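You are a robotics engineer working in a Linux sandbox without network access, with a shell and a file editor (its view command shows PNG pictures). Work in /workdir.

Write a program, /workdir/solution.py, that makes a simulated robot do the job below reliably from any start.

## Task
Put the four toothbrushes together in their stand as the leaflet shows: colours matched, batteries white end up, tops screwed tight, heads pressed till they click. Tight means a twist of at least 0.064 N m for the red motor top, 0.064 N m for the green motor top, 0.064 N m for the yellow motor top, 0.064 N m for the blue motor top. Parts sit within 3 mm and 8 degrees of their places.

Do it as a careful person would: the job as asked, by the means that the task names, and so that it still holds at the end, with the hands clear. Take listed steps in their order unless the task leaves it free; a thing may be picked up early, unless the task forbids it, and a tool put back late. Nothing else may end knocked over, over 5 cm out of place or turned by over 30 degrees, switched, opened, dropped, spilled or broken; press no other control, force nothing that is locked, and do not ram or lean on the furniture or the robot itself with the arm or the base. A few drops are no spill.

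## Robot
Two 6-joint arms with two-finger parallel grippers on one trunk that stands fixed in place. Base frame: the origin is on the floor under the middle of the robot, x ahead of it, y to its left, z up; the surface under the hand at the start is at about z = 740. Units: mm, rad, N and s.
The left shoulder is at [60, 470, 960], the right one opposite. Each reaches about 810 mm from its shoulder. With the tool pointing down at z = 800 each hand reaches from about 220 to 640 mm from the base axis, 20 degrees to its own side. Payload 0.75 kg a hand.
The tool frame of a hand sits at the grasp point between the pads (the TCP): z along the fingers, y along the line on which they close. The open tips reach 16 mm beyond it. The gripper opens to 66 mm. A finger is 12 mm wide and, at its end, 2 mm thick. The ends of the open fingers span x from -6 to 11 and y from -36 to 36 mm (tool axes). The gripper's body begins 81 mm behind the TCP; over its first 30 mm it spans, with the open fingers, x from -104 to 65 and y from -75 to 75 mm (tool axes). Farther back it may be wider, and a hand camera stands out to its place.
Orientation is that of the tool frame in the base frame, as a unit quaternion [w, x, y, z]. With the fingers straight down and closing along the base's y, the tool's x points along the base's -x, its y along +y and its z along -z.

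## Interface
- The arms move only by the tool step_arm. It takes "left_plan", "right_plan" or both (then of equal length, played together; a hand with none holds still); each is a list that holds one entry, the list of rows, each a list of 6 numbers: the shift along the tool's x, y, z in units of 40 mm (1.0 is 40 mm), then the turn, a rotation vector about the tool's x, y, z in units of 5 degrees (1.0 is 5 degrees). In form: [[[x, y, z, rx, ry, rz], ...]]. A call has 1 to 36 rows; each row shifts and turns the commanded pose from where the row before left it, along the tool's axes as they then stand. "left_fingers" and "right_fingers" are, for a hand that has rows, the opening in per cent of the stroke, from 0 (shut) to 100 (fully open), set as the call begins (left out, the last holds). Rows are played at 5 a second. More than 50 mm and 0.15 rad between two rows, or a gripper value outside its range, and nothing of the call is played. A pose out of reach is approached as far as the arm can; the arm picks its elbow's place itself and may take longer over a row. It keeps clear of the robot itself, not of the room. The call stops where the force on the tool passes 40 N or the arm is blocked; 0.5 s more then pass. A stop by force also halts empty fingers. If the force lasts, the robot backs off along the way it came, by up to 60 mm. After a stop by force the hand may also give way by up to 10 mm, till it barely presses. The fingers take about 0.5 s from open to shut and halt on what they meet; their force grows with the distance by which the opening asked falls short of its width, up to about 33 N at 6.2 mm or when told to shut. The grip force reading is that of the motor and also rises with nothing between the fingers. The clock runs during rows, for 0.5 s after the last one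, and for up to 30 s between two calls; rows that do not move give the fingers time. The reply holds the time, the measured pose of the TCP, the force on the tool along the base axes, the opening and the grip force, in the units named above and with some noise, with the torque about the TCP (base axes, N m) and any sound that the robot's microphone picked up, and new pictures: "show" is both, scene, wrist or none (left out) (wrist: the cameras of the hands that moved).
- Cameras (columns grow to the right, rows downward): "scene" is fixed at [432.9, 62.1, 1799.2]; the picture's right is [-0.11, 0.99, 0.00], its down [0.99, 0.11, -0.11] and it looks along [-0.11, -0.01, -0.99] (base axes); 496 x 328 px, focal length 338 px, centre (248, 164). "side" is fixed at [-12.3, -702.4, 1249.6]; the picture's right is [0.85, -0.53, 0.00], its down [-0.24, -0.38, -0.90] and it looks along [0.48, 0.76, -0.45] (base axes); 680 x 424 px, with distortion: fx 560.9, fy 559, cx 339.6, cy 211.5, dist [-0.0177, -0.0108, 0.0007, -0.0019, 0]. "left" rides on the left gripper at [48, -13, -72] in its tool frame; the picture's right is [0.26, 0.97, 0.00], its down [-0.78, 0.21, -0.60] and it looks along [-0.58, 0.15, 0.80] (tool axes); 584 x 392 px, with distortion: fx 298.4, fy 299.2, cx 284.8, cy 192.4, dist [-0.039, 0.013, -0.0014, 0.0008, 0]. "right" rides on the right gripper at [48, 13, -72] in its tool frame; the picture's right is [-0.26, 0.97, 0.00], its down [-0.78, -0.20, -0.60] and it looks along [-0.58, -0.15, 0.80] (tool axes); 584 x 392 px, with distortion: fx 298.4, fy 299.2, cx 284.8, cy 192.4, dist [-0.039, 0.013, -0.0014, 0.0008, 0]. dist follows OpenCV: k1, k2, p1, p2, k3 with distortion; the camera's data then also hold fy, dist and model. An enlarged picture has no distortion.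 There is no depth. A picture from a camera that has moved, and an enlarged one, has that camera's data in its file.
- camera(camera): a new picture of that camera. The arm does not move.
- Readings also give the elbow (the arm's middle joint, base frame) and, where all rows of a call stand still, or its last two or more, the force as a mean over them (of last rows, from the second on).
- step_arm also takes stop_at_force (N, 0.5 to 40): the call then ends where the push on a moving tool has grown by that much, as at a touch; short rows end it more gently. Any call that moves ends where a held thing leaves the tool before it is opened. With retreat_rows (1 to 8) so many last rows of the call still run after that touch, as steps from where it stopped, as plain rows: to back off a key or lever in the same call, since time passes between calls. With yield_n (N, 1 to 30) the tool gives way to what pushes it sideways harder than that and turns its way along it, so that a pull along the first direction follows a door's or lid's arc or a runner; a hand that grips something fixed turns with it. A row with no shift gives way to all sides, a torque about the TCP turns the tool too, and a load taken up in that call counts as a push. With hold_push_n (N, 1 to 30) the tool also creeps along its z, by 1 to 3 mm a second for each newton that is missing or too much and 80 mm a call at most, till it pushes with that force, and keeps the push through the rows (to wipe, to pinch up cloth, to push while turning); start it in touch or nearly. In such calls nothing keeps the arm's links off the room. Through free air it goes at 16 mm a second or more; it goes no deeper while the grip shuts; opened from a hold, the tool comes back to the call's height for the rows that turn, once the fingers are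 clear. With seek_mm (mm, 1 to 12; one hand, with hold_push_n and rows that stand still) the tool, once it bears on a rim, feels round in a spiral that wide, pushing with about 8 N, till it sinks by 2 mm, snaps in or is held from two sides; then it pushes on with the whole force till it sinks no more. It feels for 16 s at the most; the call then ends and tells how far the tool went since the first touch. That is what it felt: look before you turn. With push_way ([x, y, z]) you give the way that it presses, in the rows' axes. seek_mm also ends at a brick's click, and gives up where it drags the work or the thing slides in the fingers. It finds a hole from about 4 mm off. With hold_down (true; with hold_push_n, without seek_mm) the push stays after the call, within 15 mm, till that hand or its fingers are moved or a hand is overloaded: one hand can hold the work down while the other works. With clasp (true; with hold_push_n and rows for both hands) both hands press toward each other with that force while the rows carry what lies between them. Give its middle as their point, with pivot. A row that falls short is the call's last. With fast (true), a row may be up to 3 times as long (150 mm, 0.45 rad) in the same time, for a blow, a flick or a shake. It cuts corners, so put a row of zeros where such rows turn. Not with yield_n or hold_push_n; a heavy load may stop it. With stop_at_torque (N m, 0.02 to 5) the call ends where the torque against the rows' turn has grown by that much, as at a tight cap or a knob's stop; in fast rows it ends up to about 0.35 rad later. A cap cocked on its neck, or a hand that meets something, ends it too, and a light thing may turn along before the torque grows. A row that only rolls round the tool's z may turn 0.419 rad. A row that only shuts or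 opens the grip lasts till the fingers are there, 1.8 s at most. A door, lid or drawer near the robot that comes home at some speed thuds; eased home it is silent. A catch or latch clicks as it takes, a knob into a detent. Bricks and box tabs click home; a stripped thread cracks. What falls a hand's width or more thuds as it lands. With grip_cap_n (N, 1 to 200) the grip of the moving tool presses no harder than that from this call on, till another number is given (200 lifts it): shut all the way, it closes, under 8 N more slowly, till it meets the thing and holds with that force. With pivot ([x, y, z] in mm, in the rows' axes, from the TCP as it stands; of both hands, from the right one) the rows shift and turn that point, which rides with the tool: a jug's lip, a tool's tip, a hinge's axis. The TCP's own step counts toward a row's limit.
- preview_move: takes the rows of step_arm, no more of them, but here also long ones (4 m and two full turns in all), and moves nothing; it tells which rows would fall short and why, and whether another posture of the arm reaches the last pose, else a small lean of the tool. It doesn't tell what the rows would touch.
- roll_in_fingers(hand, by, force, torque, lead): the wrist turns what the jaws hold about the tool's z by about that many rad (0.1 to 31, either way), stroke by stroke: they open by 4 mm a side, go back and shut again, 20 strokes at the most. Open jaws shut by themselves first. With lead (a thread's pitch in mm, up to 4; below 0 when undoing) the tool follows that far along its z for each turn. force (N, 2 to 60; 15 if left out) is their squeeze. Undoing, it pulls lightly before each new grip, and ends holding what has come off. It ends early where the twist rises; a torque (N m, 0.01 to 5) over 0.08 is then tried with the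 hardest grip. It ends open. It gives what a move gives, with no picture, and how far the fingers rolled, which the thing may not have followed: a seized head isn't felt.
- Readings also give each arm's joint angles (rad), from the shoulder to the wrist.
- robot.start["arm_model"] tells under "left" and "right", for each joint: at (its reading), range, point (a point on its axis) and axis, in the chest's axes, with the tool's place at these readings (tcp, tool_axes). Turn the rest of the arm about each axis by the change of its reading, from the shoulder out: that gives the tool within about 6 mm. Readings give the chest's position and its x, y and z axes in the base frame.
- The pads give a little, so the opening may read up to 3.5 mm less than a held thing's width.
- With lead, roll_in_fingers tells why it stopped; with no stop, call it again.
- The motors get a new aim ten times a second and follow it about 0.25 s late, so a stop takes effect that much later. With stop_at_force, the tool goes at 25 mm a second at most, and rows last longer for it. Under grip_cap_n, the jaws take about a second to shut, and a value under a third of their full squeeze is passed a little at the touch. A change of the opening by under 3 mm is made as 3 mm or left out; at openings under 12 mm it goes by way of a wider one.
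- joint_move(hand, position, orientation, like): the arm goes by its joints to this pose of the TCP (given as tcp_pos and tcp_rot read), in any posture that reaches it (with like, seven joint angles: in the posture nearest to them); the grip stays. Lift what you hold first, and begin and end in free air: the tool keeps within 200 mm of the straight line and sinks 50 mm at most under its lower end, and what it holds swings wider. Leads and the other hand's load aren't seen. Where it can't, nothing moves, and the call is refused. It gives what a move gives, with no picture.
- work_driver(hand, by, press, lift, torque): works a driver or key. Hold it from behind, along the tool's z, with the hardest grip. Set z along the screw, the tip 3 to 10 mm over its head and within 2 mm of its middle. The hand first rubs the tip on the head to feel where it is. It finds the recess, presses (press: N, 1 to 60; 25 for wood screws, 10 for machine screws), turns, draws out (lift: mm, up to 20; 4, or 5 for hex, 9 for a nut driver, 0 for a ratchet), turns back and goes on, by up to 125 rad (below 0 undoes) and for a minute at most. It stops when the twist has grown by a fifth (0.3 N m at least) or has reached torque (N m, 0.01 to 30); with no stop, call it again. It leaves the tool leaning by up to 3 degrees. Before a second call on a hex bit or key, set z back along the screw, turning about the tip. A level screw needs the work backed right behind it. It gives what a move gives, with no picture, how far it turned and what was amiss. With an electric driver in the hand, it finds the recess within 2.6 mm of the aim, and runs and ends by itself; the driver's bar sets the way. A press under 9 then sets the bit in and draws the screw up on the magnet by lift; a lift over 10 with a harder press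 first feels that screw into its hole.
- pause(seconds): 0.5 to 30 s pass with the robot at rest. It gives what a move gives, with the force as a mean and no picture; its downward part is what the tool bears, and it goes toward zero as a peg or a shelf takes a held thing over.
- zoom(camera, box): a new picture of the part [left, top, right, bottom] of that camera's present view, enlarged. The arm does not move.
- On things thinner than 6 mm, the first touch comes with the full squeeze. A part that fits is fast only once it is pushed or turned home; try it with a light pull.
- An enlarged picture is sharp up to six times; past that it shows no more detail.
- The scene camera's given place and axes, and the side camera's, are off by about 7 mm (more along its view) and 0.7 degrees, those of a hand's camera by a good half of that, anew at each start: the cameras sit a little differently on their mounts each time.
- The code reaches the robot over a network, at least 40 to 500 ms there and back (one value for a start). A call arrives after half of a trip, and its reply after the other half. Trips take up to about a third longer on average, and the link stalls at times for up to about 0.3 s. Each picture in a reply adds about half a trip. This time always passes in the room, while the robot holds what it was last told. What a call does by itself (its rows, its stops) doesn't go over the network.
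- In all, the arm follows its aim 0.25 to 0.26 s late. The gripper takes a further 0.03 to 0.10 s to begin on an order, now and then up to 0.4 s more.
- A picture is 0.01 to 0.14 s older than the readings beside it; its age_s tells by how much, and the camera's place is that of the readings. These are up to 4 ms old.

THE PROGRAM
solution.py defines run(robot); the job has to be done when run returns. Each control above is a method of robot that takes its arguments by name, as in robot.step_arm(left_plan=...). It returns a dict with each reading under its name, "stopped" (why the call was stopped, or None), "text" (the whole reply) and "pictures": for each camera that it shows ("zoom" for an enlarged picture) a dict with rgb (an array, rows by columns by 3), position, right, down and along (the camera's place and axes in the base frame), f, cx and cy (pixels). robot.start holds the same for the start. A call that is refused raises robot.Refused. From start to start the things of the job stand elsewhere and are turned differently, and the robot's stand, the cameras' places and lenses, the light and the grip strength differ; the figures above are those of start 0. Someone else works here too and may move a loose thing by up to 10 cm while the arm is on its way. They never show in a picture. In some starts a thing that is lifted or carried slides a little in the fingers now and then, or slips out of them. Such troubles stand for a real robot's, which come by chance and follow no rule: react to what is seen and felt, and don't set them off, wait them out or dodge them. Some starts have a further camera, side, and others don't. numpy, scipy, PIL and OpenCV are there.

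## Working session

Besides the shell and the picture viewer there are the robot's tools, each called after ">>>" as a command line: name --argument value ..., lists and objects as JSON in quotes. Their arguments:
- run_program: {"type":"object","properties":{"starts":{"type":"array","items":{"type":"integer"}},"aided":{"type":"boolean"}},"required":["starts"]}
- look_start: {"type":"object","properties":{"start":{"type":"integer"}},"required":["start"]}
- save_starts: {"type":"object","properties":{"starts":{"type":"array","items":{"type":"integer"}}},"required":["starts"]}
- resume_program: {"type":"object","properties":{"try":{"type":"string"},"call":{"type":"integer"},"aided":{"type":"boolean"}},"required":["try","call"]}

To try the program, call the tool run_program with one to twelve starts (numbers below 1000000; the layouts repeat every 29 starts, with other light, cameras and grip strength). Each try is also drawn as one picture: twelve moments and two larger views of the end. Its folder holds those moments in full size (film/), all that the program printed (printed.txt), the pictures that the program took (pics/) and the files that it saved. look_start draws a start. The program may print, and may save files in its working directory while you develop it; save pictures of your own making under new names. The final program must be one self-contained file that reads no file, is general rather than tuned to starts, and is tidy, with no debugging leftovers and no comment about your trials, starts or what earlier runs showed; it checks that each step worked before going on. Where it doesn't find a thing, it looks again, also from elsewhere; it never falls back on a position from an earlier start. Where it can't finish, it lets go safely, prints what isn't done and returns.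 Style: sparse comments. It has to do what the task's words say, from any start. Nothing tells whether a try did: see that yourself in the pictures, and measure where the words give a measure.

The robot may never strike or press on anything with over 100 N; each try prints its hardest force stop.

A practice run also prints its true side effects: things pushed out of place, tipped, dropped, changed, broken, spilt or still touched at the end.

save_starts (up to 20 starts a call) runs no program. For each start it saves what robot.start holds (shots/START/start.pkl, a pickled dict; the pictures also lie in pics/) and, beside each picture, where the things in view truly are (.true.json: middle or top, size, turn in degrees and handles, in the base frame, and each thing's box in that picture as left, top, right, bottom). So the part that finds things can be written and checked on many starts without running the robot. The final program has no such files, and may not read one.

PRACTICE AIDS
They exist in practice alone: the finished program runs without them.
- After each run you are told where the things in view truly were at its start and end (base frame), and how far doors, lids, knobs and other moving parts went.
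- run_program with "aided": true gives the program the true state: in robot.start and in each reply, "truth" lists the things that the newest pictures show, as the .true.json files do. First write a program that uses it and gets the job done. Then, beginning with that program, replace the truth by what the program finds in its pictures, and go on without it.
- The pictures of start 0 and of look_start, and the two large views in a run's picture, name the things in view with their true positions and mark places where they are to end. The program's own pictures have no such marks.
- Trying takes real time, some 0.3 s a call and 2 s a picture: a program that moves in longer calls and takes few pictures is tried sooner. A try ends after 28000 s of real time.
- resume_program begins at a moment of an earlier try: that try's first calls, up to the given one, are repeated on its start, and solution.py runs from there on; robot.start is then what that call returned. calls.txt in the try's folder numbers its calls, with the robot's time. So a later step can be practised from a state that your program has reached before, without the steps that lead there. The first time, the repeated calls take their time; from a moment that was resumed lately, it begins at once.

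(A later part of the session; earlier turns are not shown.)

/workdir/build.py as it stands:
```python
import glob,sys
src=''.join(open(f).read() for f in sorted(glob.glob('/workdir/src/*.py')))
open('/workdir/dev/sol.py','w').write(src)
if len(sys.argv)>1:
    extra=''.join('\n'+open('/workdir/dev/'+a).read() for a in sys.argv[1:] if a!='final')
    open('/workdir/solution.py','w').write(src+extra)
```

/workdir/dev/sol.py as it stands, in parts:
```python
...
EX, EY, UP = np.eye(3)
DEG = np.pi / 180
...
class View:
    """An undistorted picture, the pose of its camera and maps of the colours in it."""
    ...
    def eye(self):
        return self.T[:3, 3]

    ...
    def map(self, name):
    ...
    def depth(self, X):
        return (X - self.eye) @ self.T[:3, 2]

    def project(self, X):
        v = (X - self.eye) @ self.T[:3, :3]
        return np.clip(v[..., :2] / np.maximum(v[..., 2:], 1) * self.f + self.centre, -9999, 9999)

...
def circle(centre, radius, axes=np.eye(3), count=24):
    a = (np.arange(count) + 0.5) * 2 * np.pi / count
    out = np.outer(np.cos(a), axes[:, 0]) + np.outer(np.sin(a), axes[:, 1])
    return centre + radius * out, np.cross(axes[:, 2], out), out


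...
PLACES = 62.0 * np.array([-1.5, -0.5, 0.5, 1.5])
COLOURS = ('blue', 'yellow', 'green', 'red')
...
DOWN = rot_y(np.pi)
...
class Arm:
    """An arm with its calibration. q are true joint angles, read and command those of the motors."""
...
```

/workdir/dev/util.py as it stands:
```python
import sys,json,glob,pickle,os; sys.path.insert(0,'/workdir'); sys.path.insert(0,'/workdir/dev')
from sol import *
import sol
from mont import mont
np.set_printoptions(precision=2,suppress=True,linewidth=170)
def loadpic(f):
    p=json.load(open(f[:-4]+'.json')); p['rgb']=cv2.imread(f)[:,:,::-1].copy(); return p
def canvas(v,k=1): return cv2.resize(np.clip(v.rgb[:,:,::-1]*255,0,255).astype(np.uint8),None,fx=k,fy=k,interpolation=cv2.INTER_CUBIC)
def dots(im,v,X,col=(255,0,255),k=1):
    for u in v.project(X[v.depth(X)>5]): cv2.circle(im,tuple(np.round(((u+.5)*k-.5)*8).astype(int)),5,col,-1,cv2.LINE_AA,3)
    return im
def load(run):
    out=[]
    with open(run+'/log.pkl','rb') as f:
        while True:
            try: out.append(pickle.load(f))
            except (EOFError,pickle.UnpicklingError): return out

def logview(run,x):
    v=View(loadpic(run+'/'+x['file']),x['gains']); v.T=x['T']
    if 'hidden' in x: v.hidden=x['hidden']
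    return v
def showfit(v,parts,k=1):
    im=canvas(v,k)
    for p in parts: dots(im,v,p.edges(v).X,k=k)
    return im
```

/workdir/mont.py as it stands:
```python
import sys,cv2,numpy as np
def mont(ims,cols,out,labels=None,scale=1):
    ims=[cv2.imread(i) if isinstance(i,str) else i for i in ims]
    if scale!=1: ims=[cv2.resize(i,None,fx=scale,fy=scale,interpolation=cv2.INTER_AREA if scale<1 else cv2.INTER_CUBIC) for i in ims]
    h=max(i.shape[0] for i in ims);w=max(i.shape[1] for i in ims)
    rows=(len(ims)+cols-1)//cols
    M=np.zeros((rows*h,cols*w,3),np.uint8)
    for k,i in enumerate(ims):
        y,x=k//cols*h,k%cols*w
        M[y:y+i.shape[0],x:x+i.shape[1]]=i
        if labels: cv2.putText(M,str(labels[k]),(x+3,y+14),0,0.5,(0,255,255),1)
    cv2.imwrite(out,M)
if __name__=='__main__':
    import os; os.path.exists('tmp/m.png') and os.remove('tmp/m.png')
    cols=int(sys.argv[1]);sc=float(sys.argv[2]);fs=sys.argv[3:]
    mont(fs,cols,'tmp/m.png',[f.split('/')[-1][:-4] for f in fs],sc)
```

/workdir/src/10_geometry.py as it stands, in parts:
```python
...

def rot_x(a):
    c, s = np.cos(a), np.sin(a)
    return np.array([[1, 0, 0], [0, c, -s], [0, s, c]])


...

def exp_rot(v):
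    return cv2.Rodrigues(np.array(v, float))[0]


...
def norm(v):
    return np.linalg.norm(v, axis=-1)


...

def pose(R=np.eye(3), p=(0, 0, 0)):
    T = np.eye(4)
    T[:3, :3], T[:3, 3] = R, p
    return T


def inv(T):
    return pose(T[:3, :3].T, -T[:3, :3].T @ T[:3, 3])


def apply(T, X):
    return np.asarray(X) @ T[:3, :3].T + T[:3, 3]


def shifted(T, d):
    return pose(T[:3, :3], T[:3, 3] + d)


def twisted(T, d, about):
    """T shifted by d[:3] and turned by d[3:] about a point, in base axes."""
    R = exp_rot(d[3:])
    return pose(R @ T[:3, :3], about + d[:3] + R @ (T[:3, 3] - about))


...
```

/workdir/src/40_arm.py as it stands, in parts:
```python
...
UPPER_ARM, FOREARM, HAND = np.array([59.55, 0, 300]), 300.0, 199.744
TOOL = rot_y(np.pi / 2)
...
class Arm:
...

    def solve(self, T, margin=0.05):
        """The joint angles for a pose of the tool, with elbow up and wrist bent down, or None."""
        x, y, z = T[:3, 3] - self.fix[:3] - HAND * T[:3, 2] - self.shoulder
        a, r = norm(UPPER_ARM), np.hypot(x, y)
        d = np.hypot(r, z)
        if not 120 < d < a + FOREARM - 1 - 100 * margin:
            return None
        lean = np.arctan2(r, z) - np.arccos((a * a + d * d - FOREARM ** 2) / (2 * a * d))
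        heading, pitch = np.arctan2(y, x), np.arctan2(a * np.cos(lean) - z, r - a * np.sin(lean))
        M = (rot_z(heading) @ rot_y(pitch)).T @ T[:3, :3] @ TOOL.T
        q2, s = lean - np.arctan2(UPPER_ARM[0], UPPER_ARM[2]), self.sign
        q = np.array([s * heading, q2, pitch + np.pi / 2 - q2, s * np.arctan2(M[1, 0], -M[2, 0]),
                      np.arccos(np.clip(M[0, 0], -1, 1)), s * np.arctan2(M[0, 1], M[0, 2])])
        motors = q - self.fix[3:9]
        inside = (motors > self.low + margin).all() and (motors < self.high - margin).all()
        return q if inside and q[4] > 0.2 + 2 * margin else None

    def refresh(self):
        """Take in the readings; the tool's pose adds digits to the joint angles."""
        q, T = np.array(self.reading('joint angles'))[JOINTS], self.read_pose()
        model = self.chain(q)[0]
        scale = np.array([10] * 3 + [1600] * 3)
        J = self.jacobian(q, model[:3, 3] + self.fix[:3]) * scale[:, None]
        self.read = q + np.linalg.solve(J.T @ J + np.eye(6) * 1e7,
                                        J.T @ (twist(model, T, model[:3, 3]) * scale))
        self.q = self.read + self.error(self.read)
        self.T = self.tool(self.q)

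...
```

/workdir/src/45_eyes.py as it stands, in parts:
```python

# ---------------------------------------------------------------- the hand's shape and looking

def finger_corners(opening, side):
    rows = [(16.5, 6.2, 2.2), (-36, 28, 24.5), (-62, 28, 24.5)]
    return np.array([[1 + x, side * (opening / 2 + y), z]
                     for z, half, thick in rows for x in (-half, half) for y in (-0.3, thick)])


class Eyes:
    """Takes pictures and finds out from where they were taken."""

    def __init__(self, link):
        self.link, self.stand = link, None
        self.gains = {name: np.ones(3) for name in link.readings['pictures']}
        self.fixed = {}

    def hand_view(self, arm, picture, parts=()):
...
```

View /workdir/tmp/m.png

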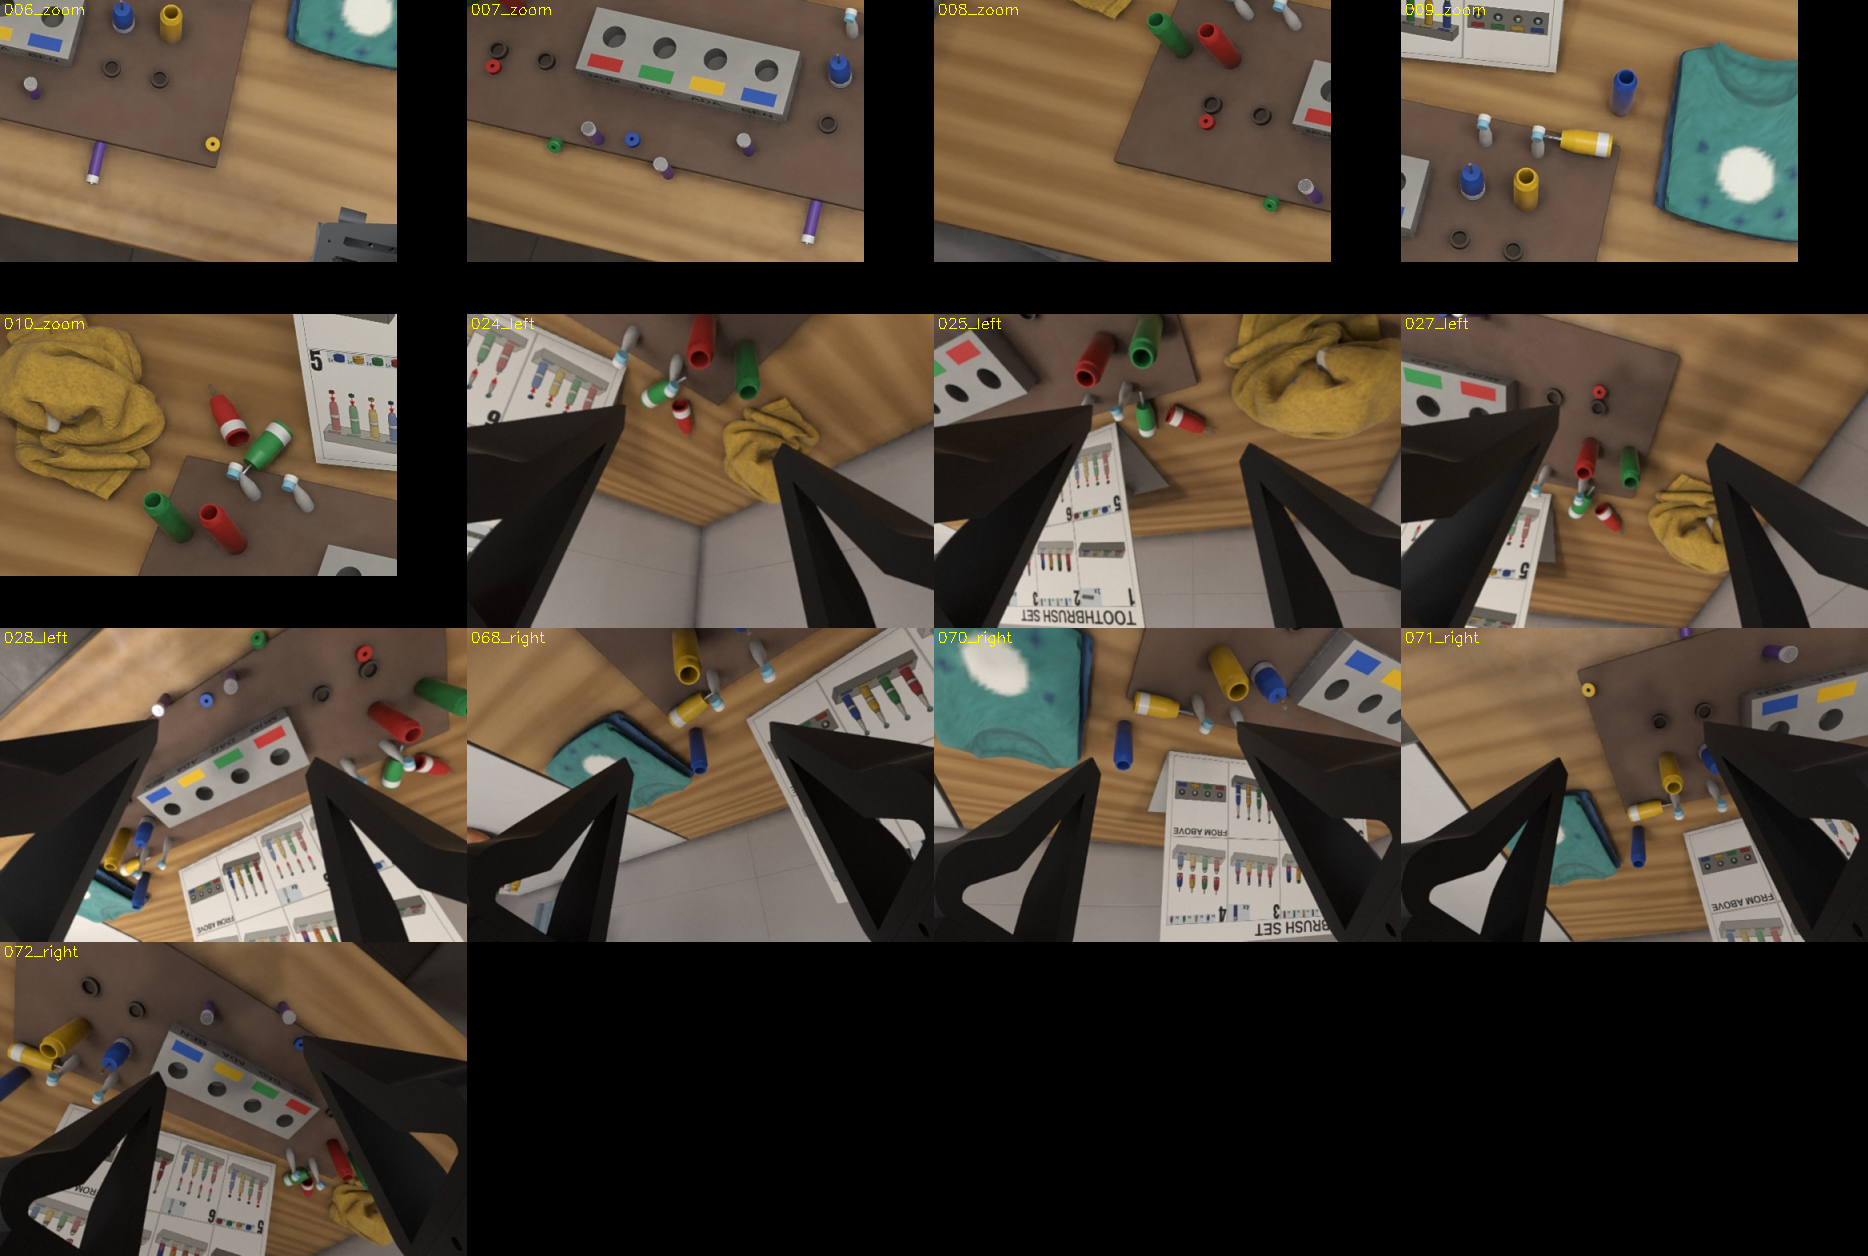

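```bash
cd /workdir && cat > tmp/d2.py <<'E'
import sys; sys.path.insert(0,'/workdir/dev')
from util import *
import subprocess
f=[]
for run in sorted(glob.glob('runs/024_start*')):
    L=[x for x in load(run) if x['kind']=='shot' and x['tag']=='close']
    for k,x in enumerate(L):
        if k and L[k-1]['truth']==x['truth'] and k+1<len(L) and L[k+1]['truth']==x['truth']: continue
        im=cv2.imread(run+'/'+x['file']); t=x['truth']; n=f"tmp/c{run.split('start')[1]}_{t['name'][0]}{t['name'].split()[-1]}_t{t['tilt']}_{k}.png"; cv2.imwrite(n,im); f.append(n)
subprocess.run(['python3','mont.py','5','0.65']+f)
E
python3 tmp/d2.py
```

```text
(no output)
```

View /workdir/tmp/m.png

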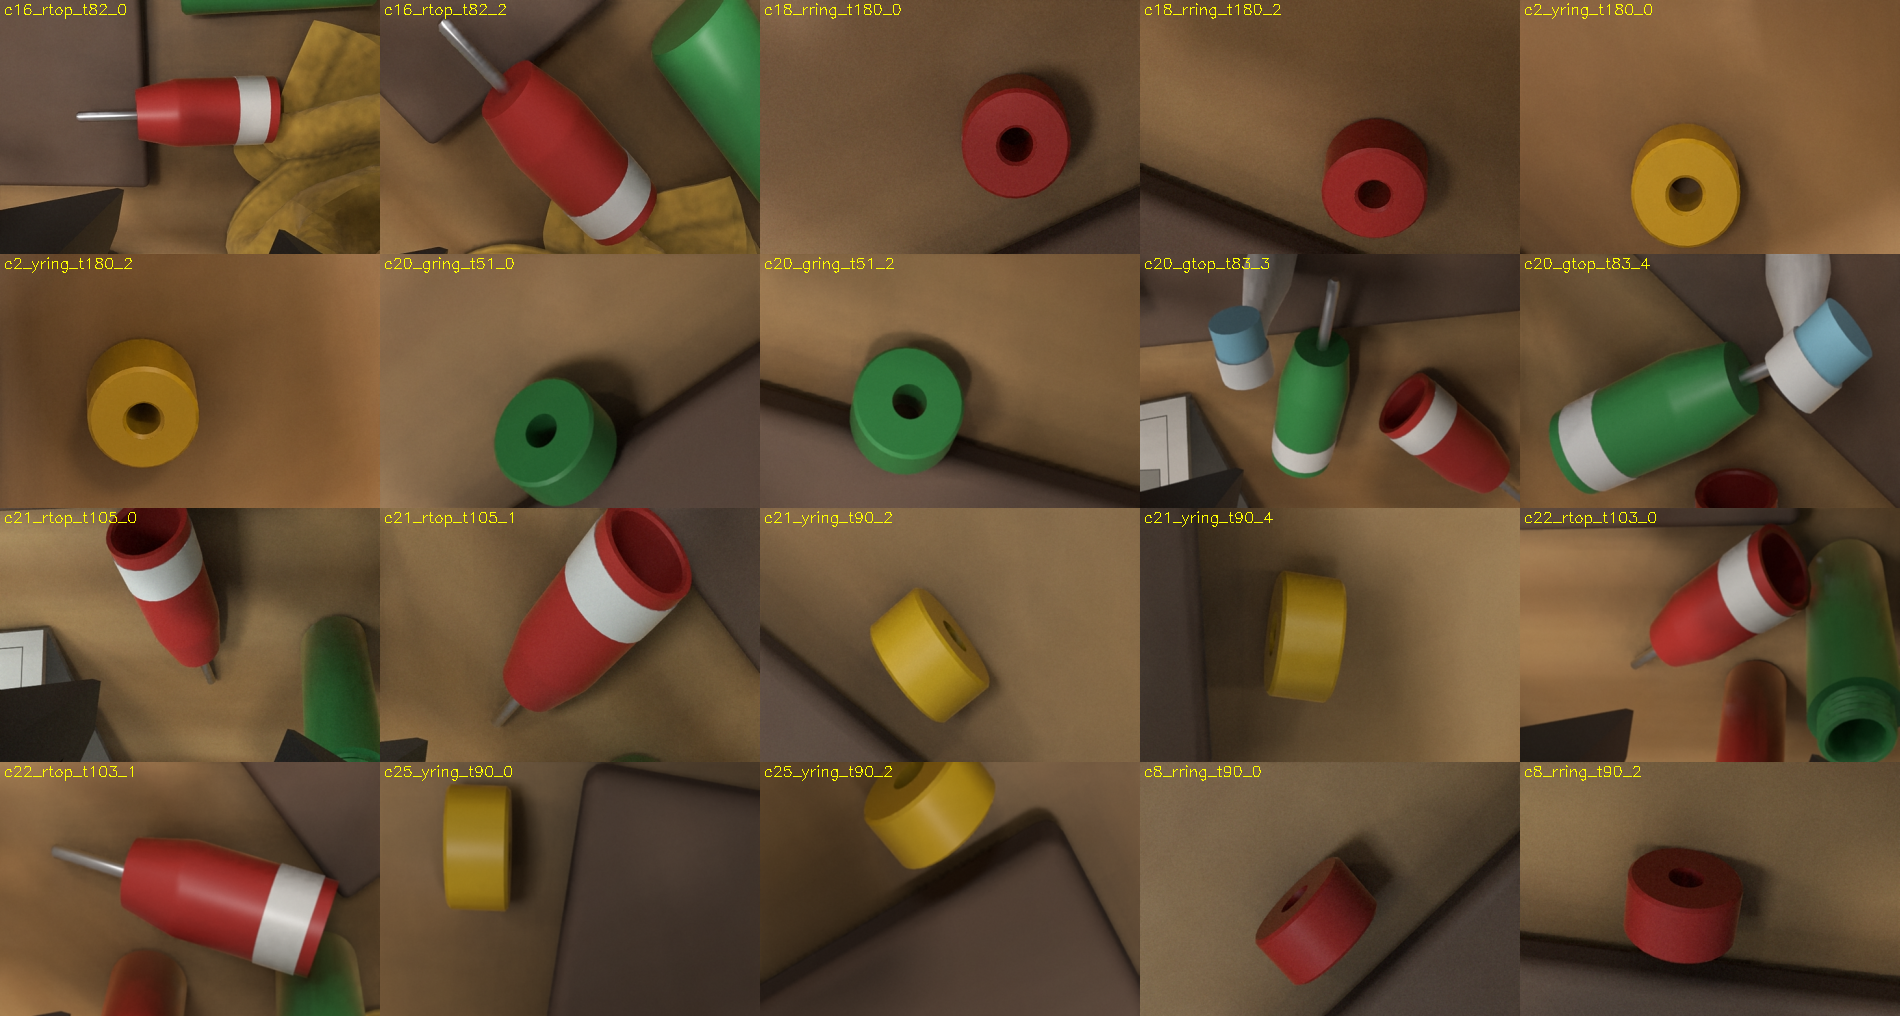

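```bash
cd /workdir && cat > tmp/d3.py <<'E'
import sys; sys.path.insert(0,'/workdir/dev')
from util import *
import subprocess
f=[]
def crop(run,x,c,name):
    raw=cv2.imread(run+'/'+x['file']); v=View(loadpic(run+'/'+x['file']),x['gains']); v.T=x['T']
    col={'r':'red','g':'green','y':'yellow','b':'blue'}[c]; m=v.map(col)>.5
    n,lab,st,cen=cv2.connectedComponentsWithStats(m.astype(np.uint8)); k=1+st[1:,4].argmax(); u=cen[k]; r=max(st[k,2:4])*0.6
    im=cv2.warpAffine(raw,np.array([[r/190,0,u[0]-r],[0,r/190,u[1]-r]]),(380,380),flags=cv2.INTER_CUBIC|cv2.WARP_INVERSE_MAP)
    im=np.clip(im*(230/np.percentile(im.max(2),99)),0,255).astype(np.uint8); n=f'tmp/{name}.png'; cv2.imwrite(n,im); f.append(n)
for s in (2,18,20,8,21):
    run=f'runs/024_start{s}'
    for k,x in enumerate([x for x in load(run) if x['kind']=='shot' and x['tag']=='close' and 'ring' in x['truth']['name']]): crop(run,x,x['truth']['name'][0],f"s{s}_t{x['truth']['tilt']}_{k}")
run='runs/022_start5'
for k,x in enumerate([x for x in load(run) if x['kind']=='zoom' and x.get('part',[0])[0]=='ring'][:3]): crop(run,x,'g',f'up{k}')
subprocess.run(['python3','mont.py','5','1']+f[:9]+f[10:12]+f[14:])
E
python3 tmp/d3.py
```

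```text
(no output)
```

View /workdir/tmp/m.png

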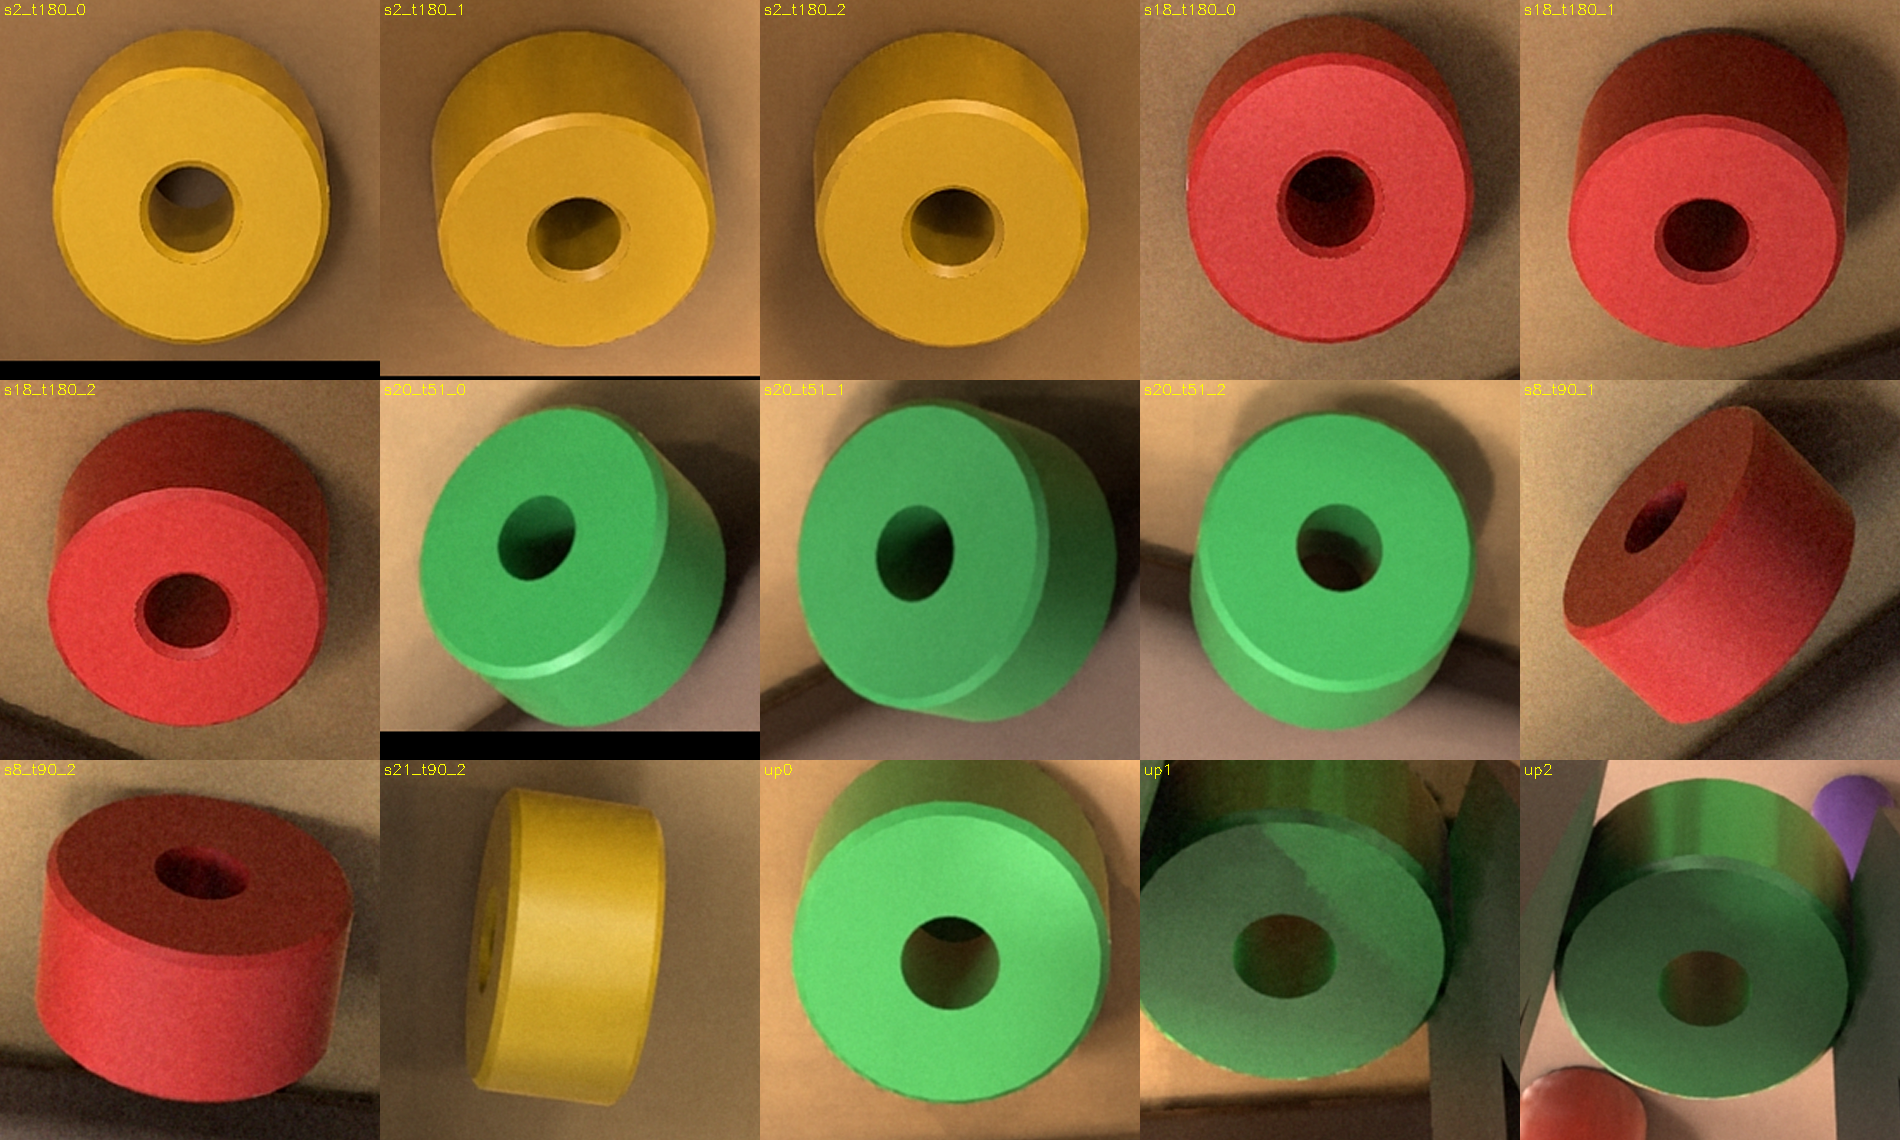

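```bash
cd /workdir
python3 - <<'E'
import re
s=open('src/40_arm.py').read()
a=s.index('    def solve(self, T, margin=0.05):'); b=s.index('    def refresh(self):')
s=s[:a]+'''    def solve_all(self, T):
        """Joint angles for poses of the tool, and the room that they leave to every limit."""
        x, y, z = np.moveaxis(T[..., :3, 3] - self.fix[:3] - HAND * T[..., :3, 2] - self.shoulder, -1, 0)
        a, r = norm(UPPER_ARM), np.hypot(x, y)
        d = np.hypot(r, z)
        lean = np.arctan2(r, z) - np.arccos(np.clip((a * a + d * d - FOREARM ** 2) / (2 * a * d), -1, 1))
        heading, pitch = np.arctan2(y, x), np.arctan2(a * np.cos(lean) - z, r - a * np.sin(lean))
        M = np.swapaxes(rot_z(heading) @ rot_y(pitch), -1, -2) @ T[..., :3, :3] @ TOOL.T
        q2, s = lean - np.arctan2(UPPER_ARM[0], UPPER_ARM[2]), self.sign
        q = np.stack([s * heading, q2, pitch + np.pi / 2 - q2, s * np.arctan2(M[..., 1, 0], -M[..., 2, 0]),
                      np.arccos(np.clip(M[..., 0, 0], -1, 1)), s * np.arctan2(M[..., 0, 1], M[..., 0, 2])], -1)
        motors = q - self.fix[3:9]
        room = np.minimum(motors - self.low, self.high - motors).min(-1)
        return q, np.min([room, (a + FOREARM - 1 - d) / 100, (r - 110) / 200, (q[..., 4] - 0.2) / 2], 0)

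    def solve(self, T, margin=0.05):
        q, room = self.solve_all(T)
        return q if room > margin else None

'''+s[b:]
open('src/40_arm.py','w').write(s)
g=open('src/10_geometry.py').read()
a=g.index('def rot_x(a):'); b=g.index('def exp_rot(v):')
g=g[:a]+'''def rot(a, i, j):
    R = np.zeros(np.shape(a) + (3, 3))
    R[..., 3 - i - j, 3 - i - j] = 1
    R[..., i, i] = R[..., j, j] = np.cos(a)
    R[..., j, i] = np.sin(a)
    R[..., i, j] = -R[..., j, i]
    return R


def rot_x(a):
    return rot(a, 1, 2)


def rot_y(a):
    return rot(a, 2, 0)


def rot_z(a):
    return rot(a, 0, 1)


'''+g[b:]
a=g.index('def pose(R=np.eye(3)'); b=g.index('def twisted(')
g=g[:a]+'''def pose(R=np.eye(3), p=(0, 0, 0)):
    T = np.zeros(np.broadcast_shapes(R.shape[:-2], np.shape(p)[:-1]) + (4, 4))
    T[..., :3, :3], T[..., :3, 3], T[..., 3, 3] = R, p, 1
    return T


inv = np.linalg.inv


def apply(T, X):
    """Points in the axes of one pose, or of each of many."""
    X = np.asarray(X)
    return X @ np.swapaxes(T[..., :3, :3], -1, -2) + (T[..., None, :3, 3] if X.ndim > 1 else T[..., :3, 3])


def shifted(T, d):
    return pose(T[..., :3, :3], T[..., :3, 3] + d)


'''+g[b:]
open('src/10_geometry.py','w').write(g)
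E
cat > src/38_hand.py <<'E'


# ---------------------------------------------------------------- the hand's shape

FINGER = np.array([(16.5, 6.2, 2.2), (-32, 22, 21), (-48, 28, 24), (-74, 23, 24)])


def finger_corners(opening, side):
    return np.array([[1 + x, side * (opening / 2 + y), z]
                     for z, half, thick in FINGER for x in (-half, half) for y in (-0.3, thick)])


def finger_balls():
    balls, z = [], 15.3
    while z > -70:
        half, thick = (np.interp(-z, -FINGER[:, 0], FINGER[:, k]) for k in (1, 2))
        r = 0.55 * thick
        balls += [(1 + x, thick / 2, z, r) for x in np.linspace(-1, 1, 3) * (half - 0.85 * r)]
        z -= 1.2 * r + 1.5
    return np.array(balls)


FINGER_BALLS = finger_balls()
BODY_BALLS = np.array([(x, y, -85, 15) for x in (-13, 13) for y in np.linspace(-61, 61, 9)]
                      + [(x, y, z, 17) for x, z in ((-91, -105), (-69, -116)) for y in (-9, 9)]
                      + [(-40, 0, -120, 16)] + [(0, 0, z, 31) for z in range(-110, -201, -18)])


def hand_balls(opening, sign):
    """The hand as balls in the tool's axes: rows of x, y, z and radius."""
    finger = FINGER_BALLS + [0, opening / 2, 0, 0]
    camera = [(52, 14 * sign, -82, 13), (34, 12 * sign, -88, 8)]
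    return np.vstack([finger, finger * [1, -1, 1, 1], camera, BODY_BALLS])
E
python3 - <<'E'
s=open('/workdir/src/45_eyes.py').read()
a=s.index('def finger_corners'); b=s.index('class Eyes')
s=s[:a]+s[b:]
s=s.replace("the hand's shape and looking","looking")
open('/workdir/src/45_eyes.py','w').write(s)
E
python3 build.py; cat dev/stiff.py | head -8; cat > tmp/h3.py <<'E'
import sys; sys.path.insert(0,'/workdir/dev')
from util import *
run='runs/023_start5'; L=load(run); out=[]
for k,x in enumerate([x for x in L if x['kind']=='shot'][:3]):
    v=logview(run,x); im=canvas(v,1.6); im=(255*(im/255.)**0.5).astype(np.uint8); B=hand_balls(x['width'],-1); X=apply(x['tool'],B[:,:3]); m=np.zeros(im.shape[:2],np.uint8)
    for u,r in zip((v.project(X)+.5)*1.6-.5,B[:,3]*v.f/v.depth(X)*1.6): cv2.circle(m,tuple(np.round(u).astype(int)),int(r),1,-1)
    cv2.drawContours(im,cv2.findContours(m,cv2.RETR_LIST,cv2.CHAIN_APPROX_NONE)[0],-1,(0,0,255),1)
    im=im[:,160:-160]; cv2.imwrite(f'tmp/h{k}.png',im); out.append(f'tmp/h{k}.png')
print(len(B))
import subprocess; subprocess.run(['python3','mont.py','3','0.8']+out)
E
python3 tmp/h3.py
```

```text
import sys; sys.path.insert(0,'/workdir/dev')
from util import *
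class L: pass
def mkarm(side,start=5):
    l=L(); l.readings=pickle.load(open(f'/workdir/shots/{start}/start.pkl','rb')); return Arm(l,side)
def series(runs,side):
    a=mkarm(side); C=a.read_pose(); out=[]
    for run,upto in runs:
91
```

View /workdir/tmp/m.png

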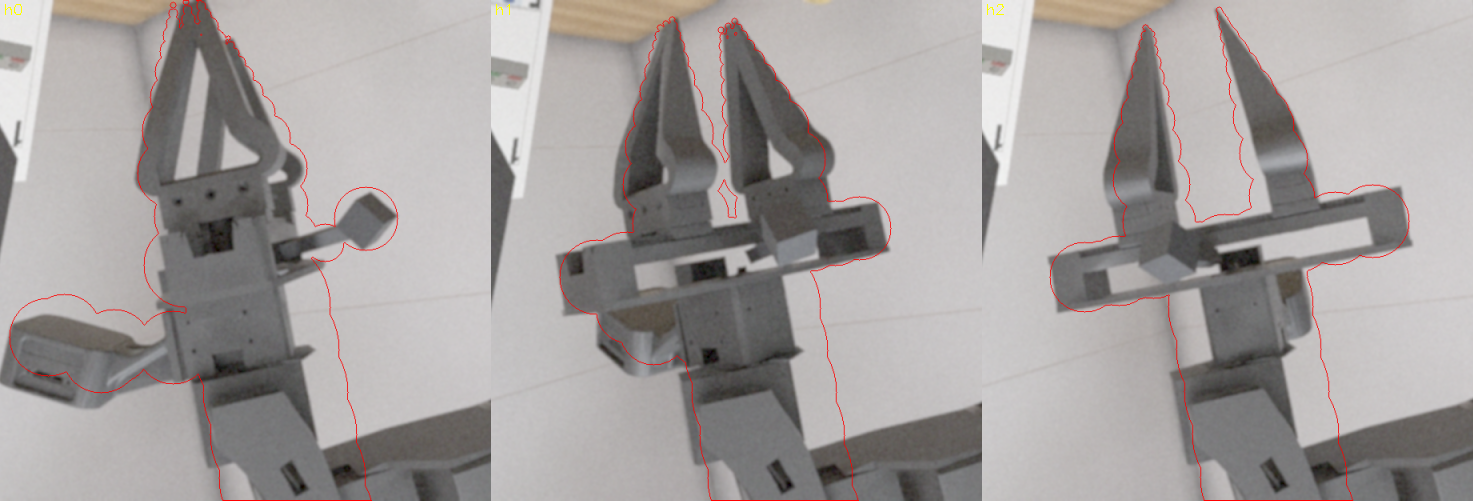

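```bash
cd /workdir && python3 - <<'E'
s=open('src/38_hand.py').read()
s=s.replace("(1 + x, thick / 2, z, r)","(1 + x, 0.57 * thick, z, r)").replace("(x, y, -85, 15)","(x, y, -85, 17)").replace("[(x, y, z, 17) for x, z in ((-91, -105), (-69, -116)) for y in (-9, 9)]","[(x, y, z, 19) for x, z in ((-93, -109), (-71, -120)) for y in (-9, 9)]")
open('src/38_hand.py','w').write(s)
E
python3 build.py; cat > tmp/f1.py <<'E'
import sys; sys.path.insert(0,'/workdir/dev')
from util import *
class L: pass
def mkarm(side,start=5):
    l=L(); l.readings=pickle.load(open(f'/workdir/shots/{start}/start.pkl','rb')); return Arm(l,side)
arms={s:mkarm(s) for s in('left','right')}
def boxd(X,lo,hi):
    d=np.maximum(lo-X,X-hi); return norm(np.maximum(d,0))+np.minimum(d.max(-1),0)
def cyl(X,c,z0,z1,r):
    a=norm(X[...,:2]-c)-r; b=np.maximum(z0-X[...,2],X[...,2]-z1); return np.hypot(np.maximum(a,0),np.maximum(b,0))+np.minimum(np.maximum(a,b),0)
def clear(T,B,S,k):
    X=apply(T,B[:,:3]); d=np.minimum(X[...,2]-750,boxd(X,np.r_[S-[40,125],750],np.r_[S+[40,125],786]))
    for j,y in enumerate(PLACES):
        if j!=k: d=np.minimum(d,np.minimum(cyl(X,S+[8,y],758,884,13.3),cyl(X,S+[8,y],758,908,2)))
    return (d-B[:,3]).min(-1)
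def grasp(c,z,depth,tilt,head):
    R=rot_z(head)@rot_y(-tilt)@DOWN; return pose(R,np.r_[c,z]+(depth-16)*R[...,2])
heads=np.arange(-180,180,6)*DEG
for S in np.array([(475,8),(425,8),(425,58),(425,108),(375,8)],float):
  for k in range(4):
    c=S+[8,PLACES[k]]; out=[]
    for hs,ts in(('left','right'),('right','left')):
        h,t=arms[hs],arms[ts]; Bh=hand_balls(34,h.sign); Bc=hand_balls(25,h.sign); Bt=hand_balls(34,t.sign); best=(0,)
        tl,hd=np.meshgrid(np.arange(50,86,5)*DEG,heads); tl,hd=tl.ravel(),hd.ravel()
        T=grasp(c,806,8,tl,hd); q,room=h.solve_all(T); cl=clear(T,Bh,S,k); ok=np.flatnonzero((room>0.08)&(cl>6))
        tilts=np.arange(-50,56,5); TT=grasp(c,866,10,tilts[:,None]*DEG,heads[None]); qt,rt=t.solve_all(TT); okt=(rt>0.12)&(clear(TT,Bt,S,k)>7); Xt=apply(TT[okt],Bt[:,:3])
        for i in ok:
            Xh=apply(T[i],Bc[:,:3]); from scipy.spatial.distance import cdist
            d=(cdist(Xt.reshape(-1,3),Xh)-Bc[:,3]).min(1).reshape(len(Xt),-1)-Bt[:,3]; good=okt.copy(); good[okt]=d.min(1)>7
            for j,row in enumerate(good):
                run=0
                for m in range(120):
                    run=run+1 if row[m%60] and (run==0 or np.abs(qt[j,m%60]-qt[j,(m-1)%60]).max()<0.5) else 0
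                    if (run-1)*6>best[0]: best=((run-1)*6,'tilt',int(tilts[j]),'holder t/h',int(tl[i]/DEG+.5),int(round(hd[i]/DEG)),'q4',round(float(q[i,3]),1),'room',round(float(room[i]),2),'cl',int(cl[i]))
        out.append((ts,len(ok),best))
    print(S,COLOURS[k],*out,sep='  ')
E
time python3 tmp/f1.py
```

```text
[475.   8.]  blue  ('right', 3, (84, 'tilt', 0, 'holder t/h', 70, -18, 'q4', -1.7, 'room', 0.11, 'cl', 9))  ('left', 111, (6, 'tilt', 55, 'holder t/h', 65, 66, 'q4', 2.2, 'room', 0.25, 'cl', 9))
[475.   8.]  yellow  ('right', 22, (24, 'tilt', -35, 'holder t/h', 70, -18, 'q4', -1.9, 'room', 0.27, 'cl', 9))  ('left', 30, (12, 'tilt', 35, 'holder t/h', 70, 12, 'q4', -1.9, 'room', 0.32, 'cl', 9))
[475.   8.]  green  ('right', 31, (12, 'tilt', 35, 'holder t/h', 60, -18, 'q4', -1.9, 'room', 0.2, 'cl', 6))  ('left', 17, (24, 'tilt', -35, 'holder t/h', 70, 18, 'q4', -1.9, 'room', 0.24, 'cl', 9))
[475.   8.]  red  ('right', 113, (0,))  ('left', 0, (0,))
[425.   8.]  blue  ('right', 11, (120, 'tilt', -10, 'holder t/h', 70, -18, 'q4', -1.7, 'room', 0.17, 'cl', 9))  ('left', 127, (12, 'tilt', 35, 'holder t/h', 70, 12, 'q4', -2.0, 'room', 0.37, 'cl', 9))
[425.   8.]  yellow  ('right', 26, (84, 'tilt', 0, 'holder t/h', 70, -18, 'q4', -1.9, 'room', 0.32, 'cl', 9))  ('left', 31, (24, 'tilt', 25, 'holder t/h', 70, 18, 'q4', -2.0, 'room', 0.33, 'cl', 9))
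[425.   8.]  green  ('right', 31, (24, 'tilt', 25, 'holder t/h', 70, -18, 'q4', -2.1, 'room', 0.34, 'cl', 9))  ('left', 22, (84, 'tilt', 0, 'holder t/h', 70, 6, 'q4', -1.6, 'room', 0.2, 'cl', 9))
[425.   8.]  red  ('right', 128, (6, 'tilt', -50, 'holder t/h', 50, -144, 'q4', 0.8, 'room', 0.14, 'cl', 8))  ('left', 7, (120, 'tilt', -15, 'holder t/h', 70, 18, 'q4', -1.6, 'room', 0.12, 'cl', 9))
[425.  58.]  blue  ('right', 24, (84, 'tilt', 0, 'holder t/h', 70, -18, 'q4', -1.9, 'room', 0.3, 'cl', 9))  ('left', 119, (36, 'tilt', 25, 'holder t/h', 75, 18, 'q4', -2.1, 'room', 0.37, 'cl', 6))
[425.  58.]  yellow  ('right', 31, (24, 'tilt', -35, 'holder t/h', 70, -18, 'q4', -2.0, 'room', 0.33, 'cl', 9))  ('left', 26, (84, 'tilt', 0, 'holder t/h', 70, 6, 'q4', -1.6, 'room', 0.23, 'cl', 9))
[425.  58.]  green  ('right', 31, (12, 'tilt', 35, 'holder t/h', 60, -18, 'q4', -2.1, 'room', 0.24, 'cl', 6))  ('left', 10, (120, 'tilt', -10, 'holder t/h', 70, 12, 'q4', -1.5, 'room', 0.1, 'cl', 9))Traceback (most recent call last):
  File "/workdir/tmp/f1.py", line 29, in <module>
    d=(cdist(Xt.reshape(-1,3),Xh)-Bc[:,3]).min(1).reshape(len(Xt),-1)-Bt[:,3]; good=okt.copy(); good[okt]=d.min(1)>7
      ~~~~~~~~~~~~~~~~~~~~~~~~~~~~~~~~~~~~~~~~~~~~~~~~~~~^^^^^^^^^^^^
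ValueError: cannot reshape array of size 0 into shape (0,newaxis)

real	0m8.568s
user	0m7.755s
sys	0m0.755s
```

```bash
cd /workdir && cat > tmp/f1.py <<'E'
import sys; sys.path.insert(0,'/workdir/dev')
from util import *
from scipy.spatial.distance import cdist
class L: pass
def mkarm(side,start=5):
    l=L(); l.readings=pickle.load(open(f'/workdir/shots/{start}/start.pkl','rb')); return Arm(l,side)
arms={s:mkarm(s) for s in('left','right')}
def boxd(X,lo,hi):
    d=np.maximum(lo-X,X-hi); return norm(np.maximum(d,0))+np.minimum(d.max(-1),0)
def cyl(X,c,z0,z1,r):
    a=norm(X[...,:2]-c)-r; b=np.maximum(z0-X[...,2],X[...,2]-z1); return np.hypot(np.maximum(a,0),np.maximum(b,0))+np.minimum(np.maximum(a,b),0)
def clear(T,B,S,k,tops):
    X=apply(T,B[:,:3]); d=np.minimum(X[...,2]-750,boxd(X,np.r_[S-[40,125],750],np.r_[S+[40,125],786]))
    for j,y in enumerate(PLACES):
        if j!=k: d=np.minimum(d,np.minimum(cyl(X,S+[8,y],758,884,13.3),cyl(X,S+[8,y],758,908,2)) if j in tops else np.minimum(cyl(X,S+[8,y],758,828,13),cyl(X,S+[8,y],758,846,10)))
    return (d-B[:,3]).min(-1)
def grasp(c,z,depth,tilt,head):
    R=rot_z(head)@rot_y(-tilt)@DOWN; return pose(R,np.r_[c,0]+np.multiply.outer(z,UP)+(depth-16)*R[...,2])
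heads=np.arange(-180,180,5)*DEG; N=len(heads)
for S in np.array([(475,8),(425,8),(425,58),(425,108),(375,8)],float):
  for k,tops in ((0,()),(3,(0,)),(1,(0,3)),(2,(0,1,3))):
    c=S+[8,PLACES[k]]; out=[]
    for hs,ts in(('left','right'),('right','left')):
        h,t=arms[hs],arms[ts]; Bh=hand_balls(33,h.sign); Bc=hand_balls(25,h.sign); Bt=hand_balls(33,t.sign); best=(0,)
        tl,hd,zz=[x.ravel() for x in np.meshgrid(np.arange(60,91,5)*DEG,heads,[802,809,816])]
        T=grasp(c,zz,6,tl,hd); q,room=h.solve_all(T); cl=clear(T,Bh,S,k,tops); ok=np.flatnonzero((room>0.06)&(cl>4))
        tilts=np.arange(-60,71,5); TT=grasp(c,866,8,tilts[:,None]*DEG,heads[None]); qt,rt=t.solve_all(TT); okt=(rt>0.08)&(clear(TT,Bt,S,k,tops)>5); Xt=apply(TT[okt],Bt[:,:3])
        for i in ok[::max(1,len(ok)//120)] if okt.any() else ():
            Xh=apply(T[i],Bc[:,:3])
            d=(cdist(Xt.reshape(-1,3),Xh)-Bc[:,3]).min(1).reshape(len(Xt),-1)-Bt[:,3]; good=okt.copy(); good[okt]=d.min(1)>5
            for j,row in enumerate(good):
                run=0
                for m in range(2*N) if row.any() else ():
                    run=run+1 if row[m%N] and (run==0 or np.abs(qt[j,m%N]-qt[j,(m-1)%N]).max()<0.5) else 0
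                    if (run-1)*5>best[0]: best=((run-1)*5,'t',int(tilts[j]),'hold',int(zz[i]),int(tl[i]/DEG+.5),int(round(hd[i]/DEG)),'q4',round(float(q[i,3]),1),round(float(room[i]),2),int(cl[i]))
        out.append((ts,len(ok),best))
    print(S,COLOURS[k],*out,sep='  ')
E
time python3 tmp/f1.py
```

```text
[475.   8.]  blue  ('right', 39, (335, 't', 0, 'hold', 809, 75, -25, 'q4', -2.0, 0.15, 6))  ('left', 364, (75, 't', 45, 'hold', 816, 85, 60, 'q4', 2.6, 0.1, 7))
[475.   8.]  red  ('right', 365, (65, 't', 45, 'hold', 802, 60, -125, 'q4', 1.0, 0.08, 6))  ('left', 23, (335, 't', 0, 'hold', 809, 75, 25, 'q4', -1.9, 0.1, 6))
[475.   8.]  yellow  ('right', 89, (105, 't', 15, 'hold', 816, 85, -25, 'q4', -2.4, 0.22, 4))  ('left', 119, (60, 't', 30, 'hold', 816, 85, 25, 'q4', -2.5, 0.23, 4))
[475.   8.]  green  ('right', 126, (20, 't', 35, 'hold', 802, 70, -25, 'q4', -2.4, 0.27, 4))  ('left', 71, (135, 't', 15, 'hold', 816, 85, 10, 'q4', -1.9, 0.09, 6))
[425.   8.]  blue  ('right', 55, (340, 't', -5, 'hold', 816, 80, -25, 'q4', -2.1, 0.19, 7))  ('left', 389, (95, 't', 40, 'hold', 809, 80, 65, 'q4', 2.6, 0.09, 5))
[425.   8.]  red  ('right', 390, (95, 't', 45, 'hold', 802, 60, -140, 'q4', 0.9, 0.08, 6))  ('left', 43, (340, 't', 0, 'hold', 809, 75, 15, 'q4', -1.7, 0.07, 9))
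[425.   8.]  yellow  ('right', 106, (340, 't', 0, 'hold', 809, 75, -25, 'q4', -2.2, 0.33, 6))  ('left', 134, (110, 't', 20, 'hold', 816, 85, 25, 'q4', -2.4, 0.22, 4))
[425.   8.]  green  ('right', 133, (65, 't', 15, 'hold', 816, 85, -25, 'q4', -2.4, 0.18, 4))  ('left', 88, (335, 't', 0, 'hold', 809, 75, 0, 'q4', -1.5, 0.11, 9))
[425.  58.]  blue  ('right', 96, (335, 't', 0, 'hold', 809, 75, -25, 'q4', -2.1, 0.31, 6))  ('left', 380, (135, 't', 40, 'hold', 816, 85, 85, 'q4', 2.1, 0.31, 9))
[425.  58.]  red  ('right', 388, (60, 't', 50, 'hold', 809, 60, -150, 'q4', 0.8, 0.06, 13))  ('left', 0, (0,))
[425.  58.]  yellow  ('right', 136, (95, 't', 15, 'hold', 816, 85, -25, 'q4', -2.4, 0.21, 4))  ('left', 96, (340, 't', 0, 'hold', 809, 75, -5, 'q4', -1.5, 0.1, 9))
[425.  58.]  green  ('right', 136, (20, 't', 35, 'hold', 802, 70, -25, 'q4', -2.5, 0.18, 4))  ('left', 46, (340, 't', -5, 'hold', 816, 80, 15, 'q4', -1.8, 0.09, 10))
[425. 108.]  blue  ('right', 136, (115, 't', 15, 'hold', 816, 85, -25, 'q4', -2.4, 0.24, 4))  ('left', 333, (170, 't', 15, 'hold', 816, 85, -5, 'q4', -1.7, 0.06, 7))
[425. 108.]  red  ('right', 376, (0,))  ('left', 0, (0,))
[425. 108.]  yellow  ('right', 142, (20, 't', -35, 'hold', 802, 60, -25, 'q4', -2.3, 0.22, 4))  ('left', 55, (340, 't', -10, 'hold', 809, 80, 10, 'q4', -1.7, 0.06, 5))
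[425. 108.]  green  ('right', 131, (0,))  ('left', 2, (140, 't', -15, 'hold', 809, 70, 25, 'q4', -1.6, 0.07, 4))
[375.   8.]  blue  ('right', 68, (340, 't', 0, 'hold', 809, 75, -25, 'q4', -1.9, 0.25, 6))  ('left', 413, (120, 't', 40, 'hold', 816, 80, 75, 'q4', 2.4, 0.1, 12))
[375.   8.]  red  ('right', 410, (110, 't', 40, 'hold', 802, 60, -155, 'q4', 0.8, 0.09, 6))  ('left', 54, (340, 't', -10, 'hold', 816, 85, 20, 'q4', -1.9, 0.11, 4))
[375.   8.]  yellow  ('right', 117, (340, 't', -5, 'hold', 816, 80, -25, 'q4', -2.2, 0.35, 7))  ('left', 139, (165, 't', 10, 'hold', 816, 80, -20, 'q4', -1.4, 0.1, 10))
[375.   8.]  green  ('right', 135, (135, 't', 15, 'hold', 816, 85, -25, 'q4', -2.3, 0.17, 4))  ('left', 97, (335, 't', 0, 'hold', 809, 75, -5, 'q4', -1.4, 0.1, 9))
real	1m33.778s
user	1m23.892s
sys	0m10.056s
```

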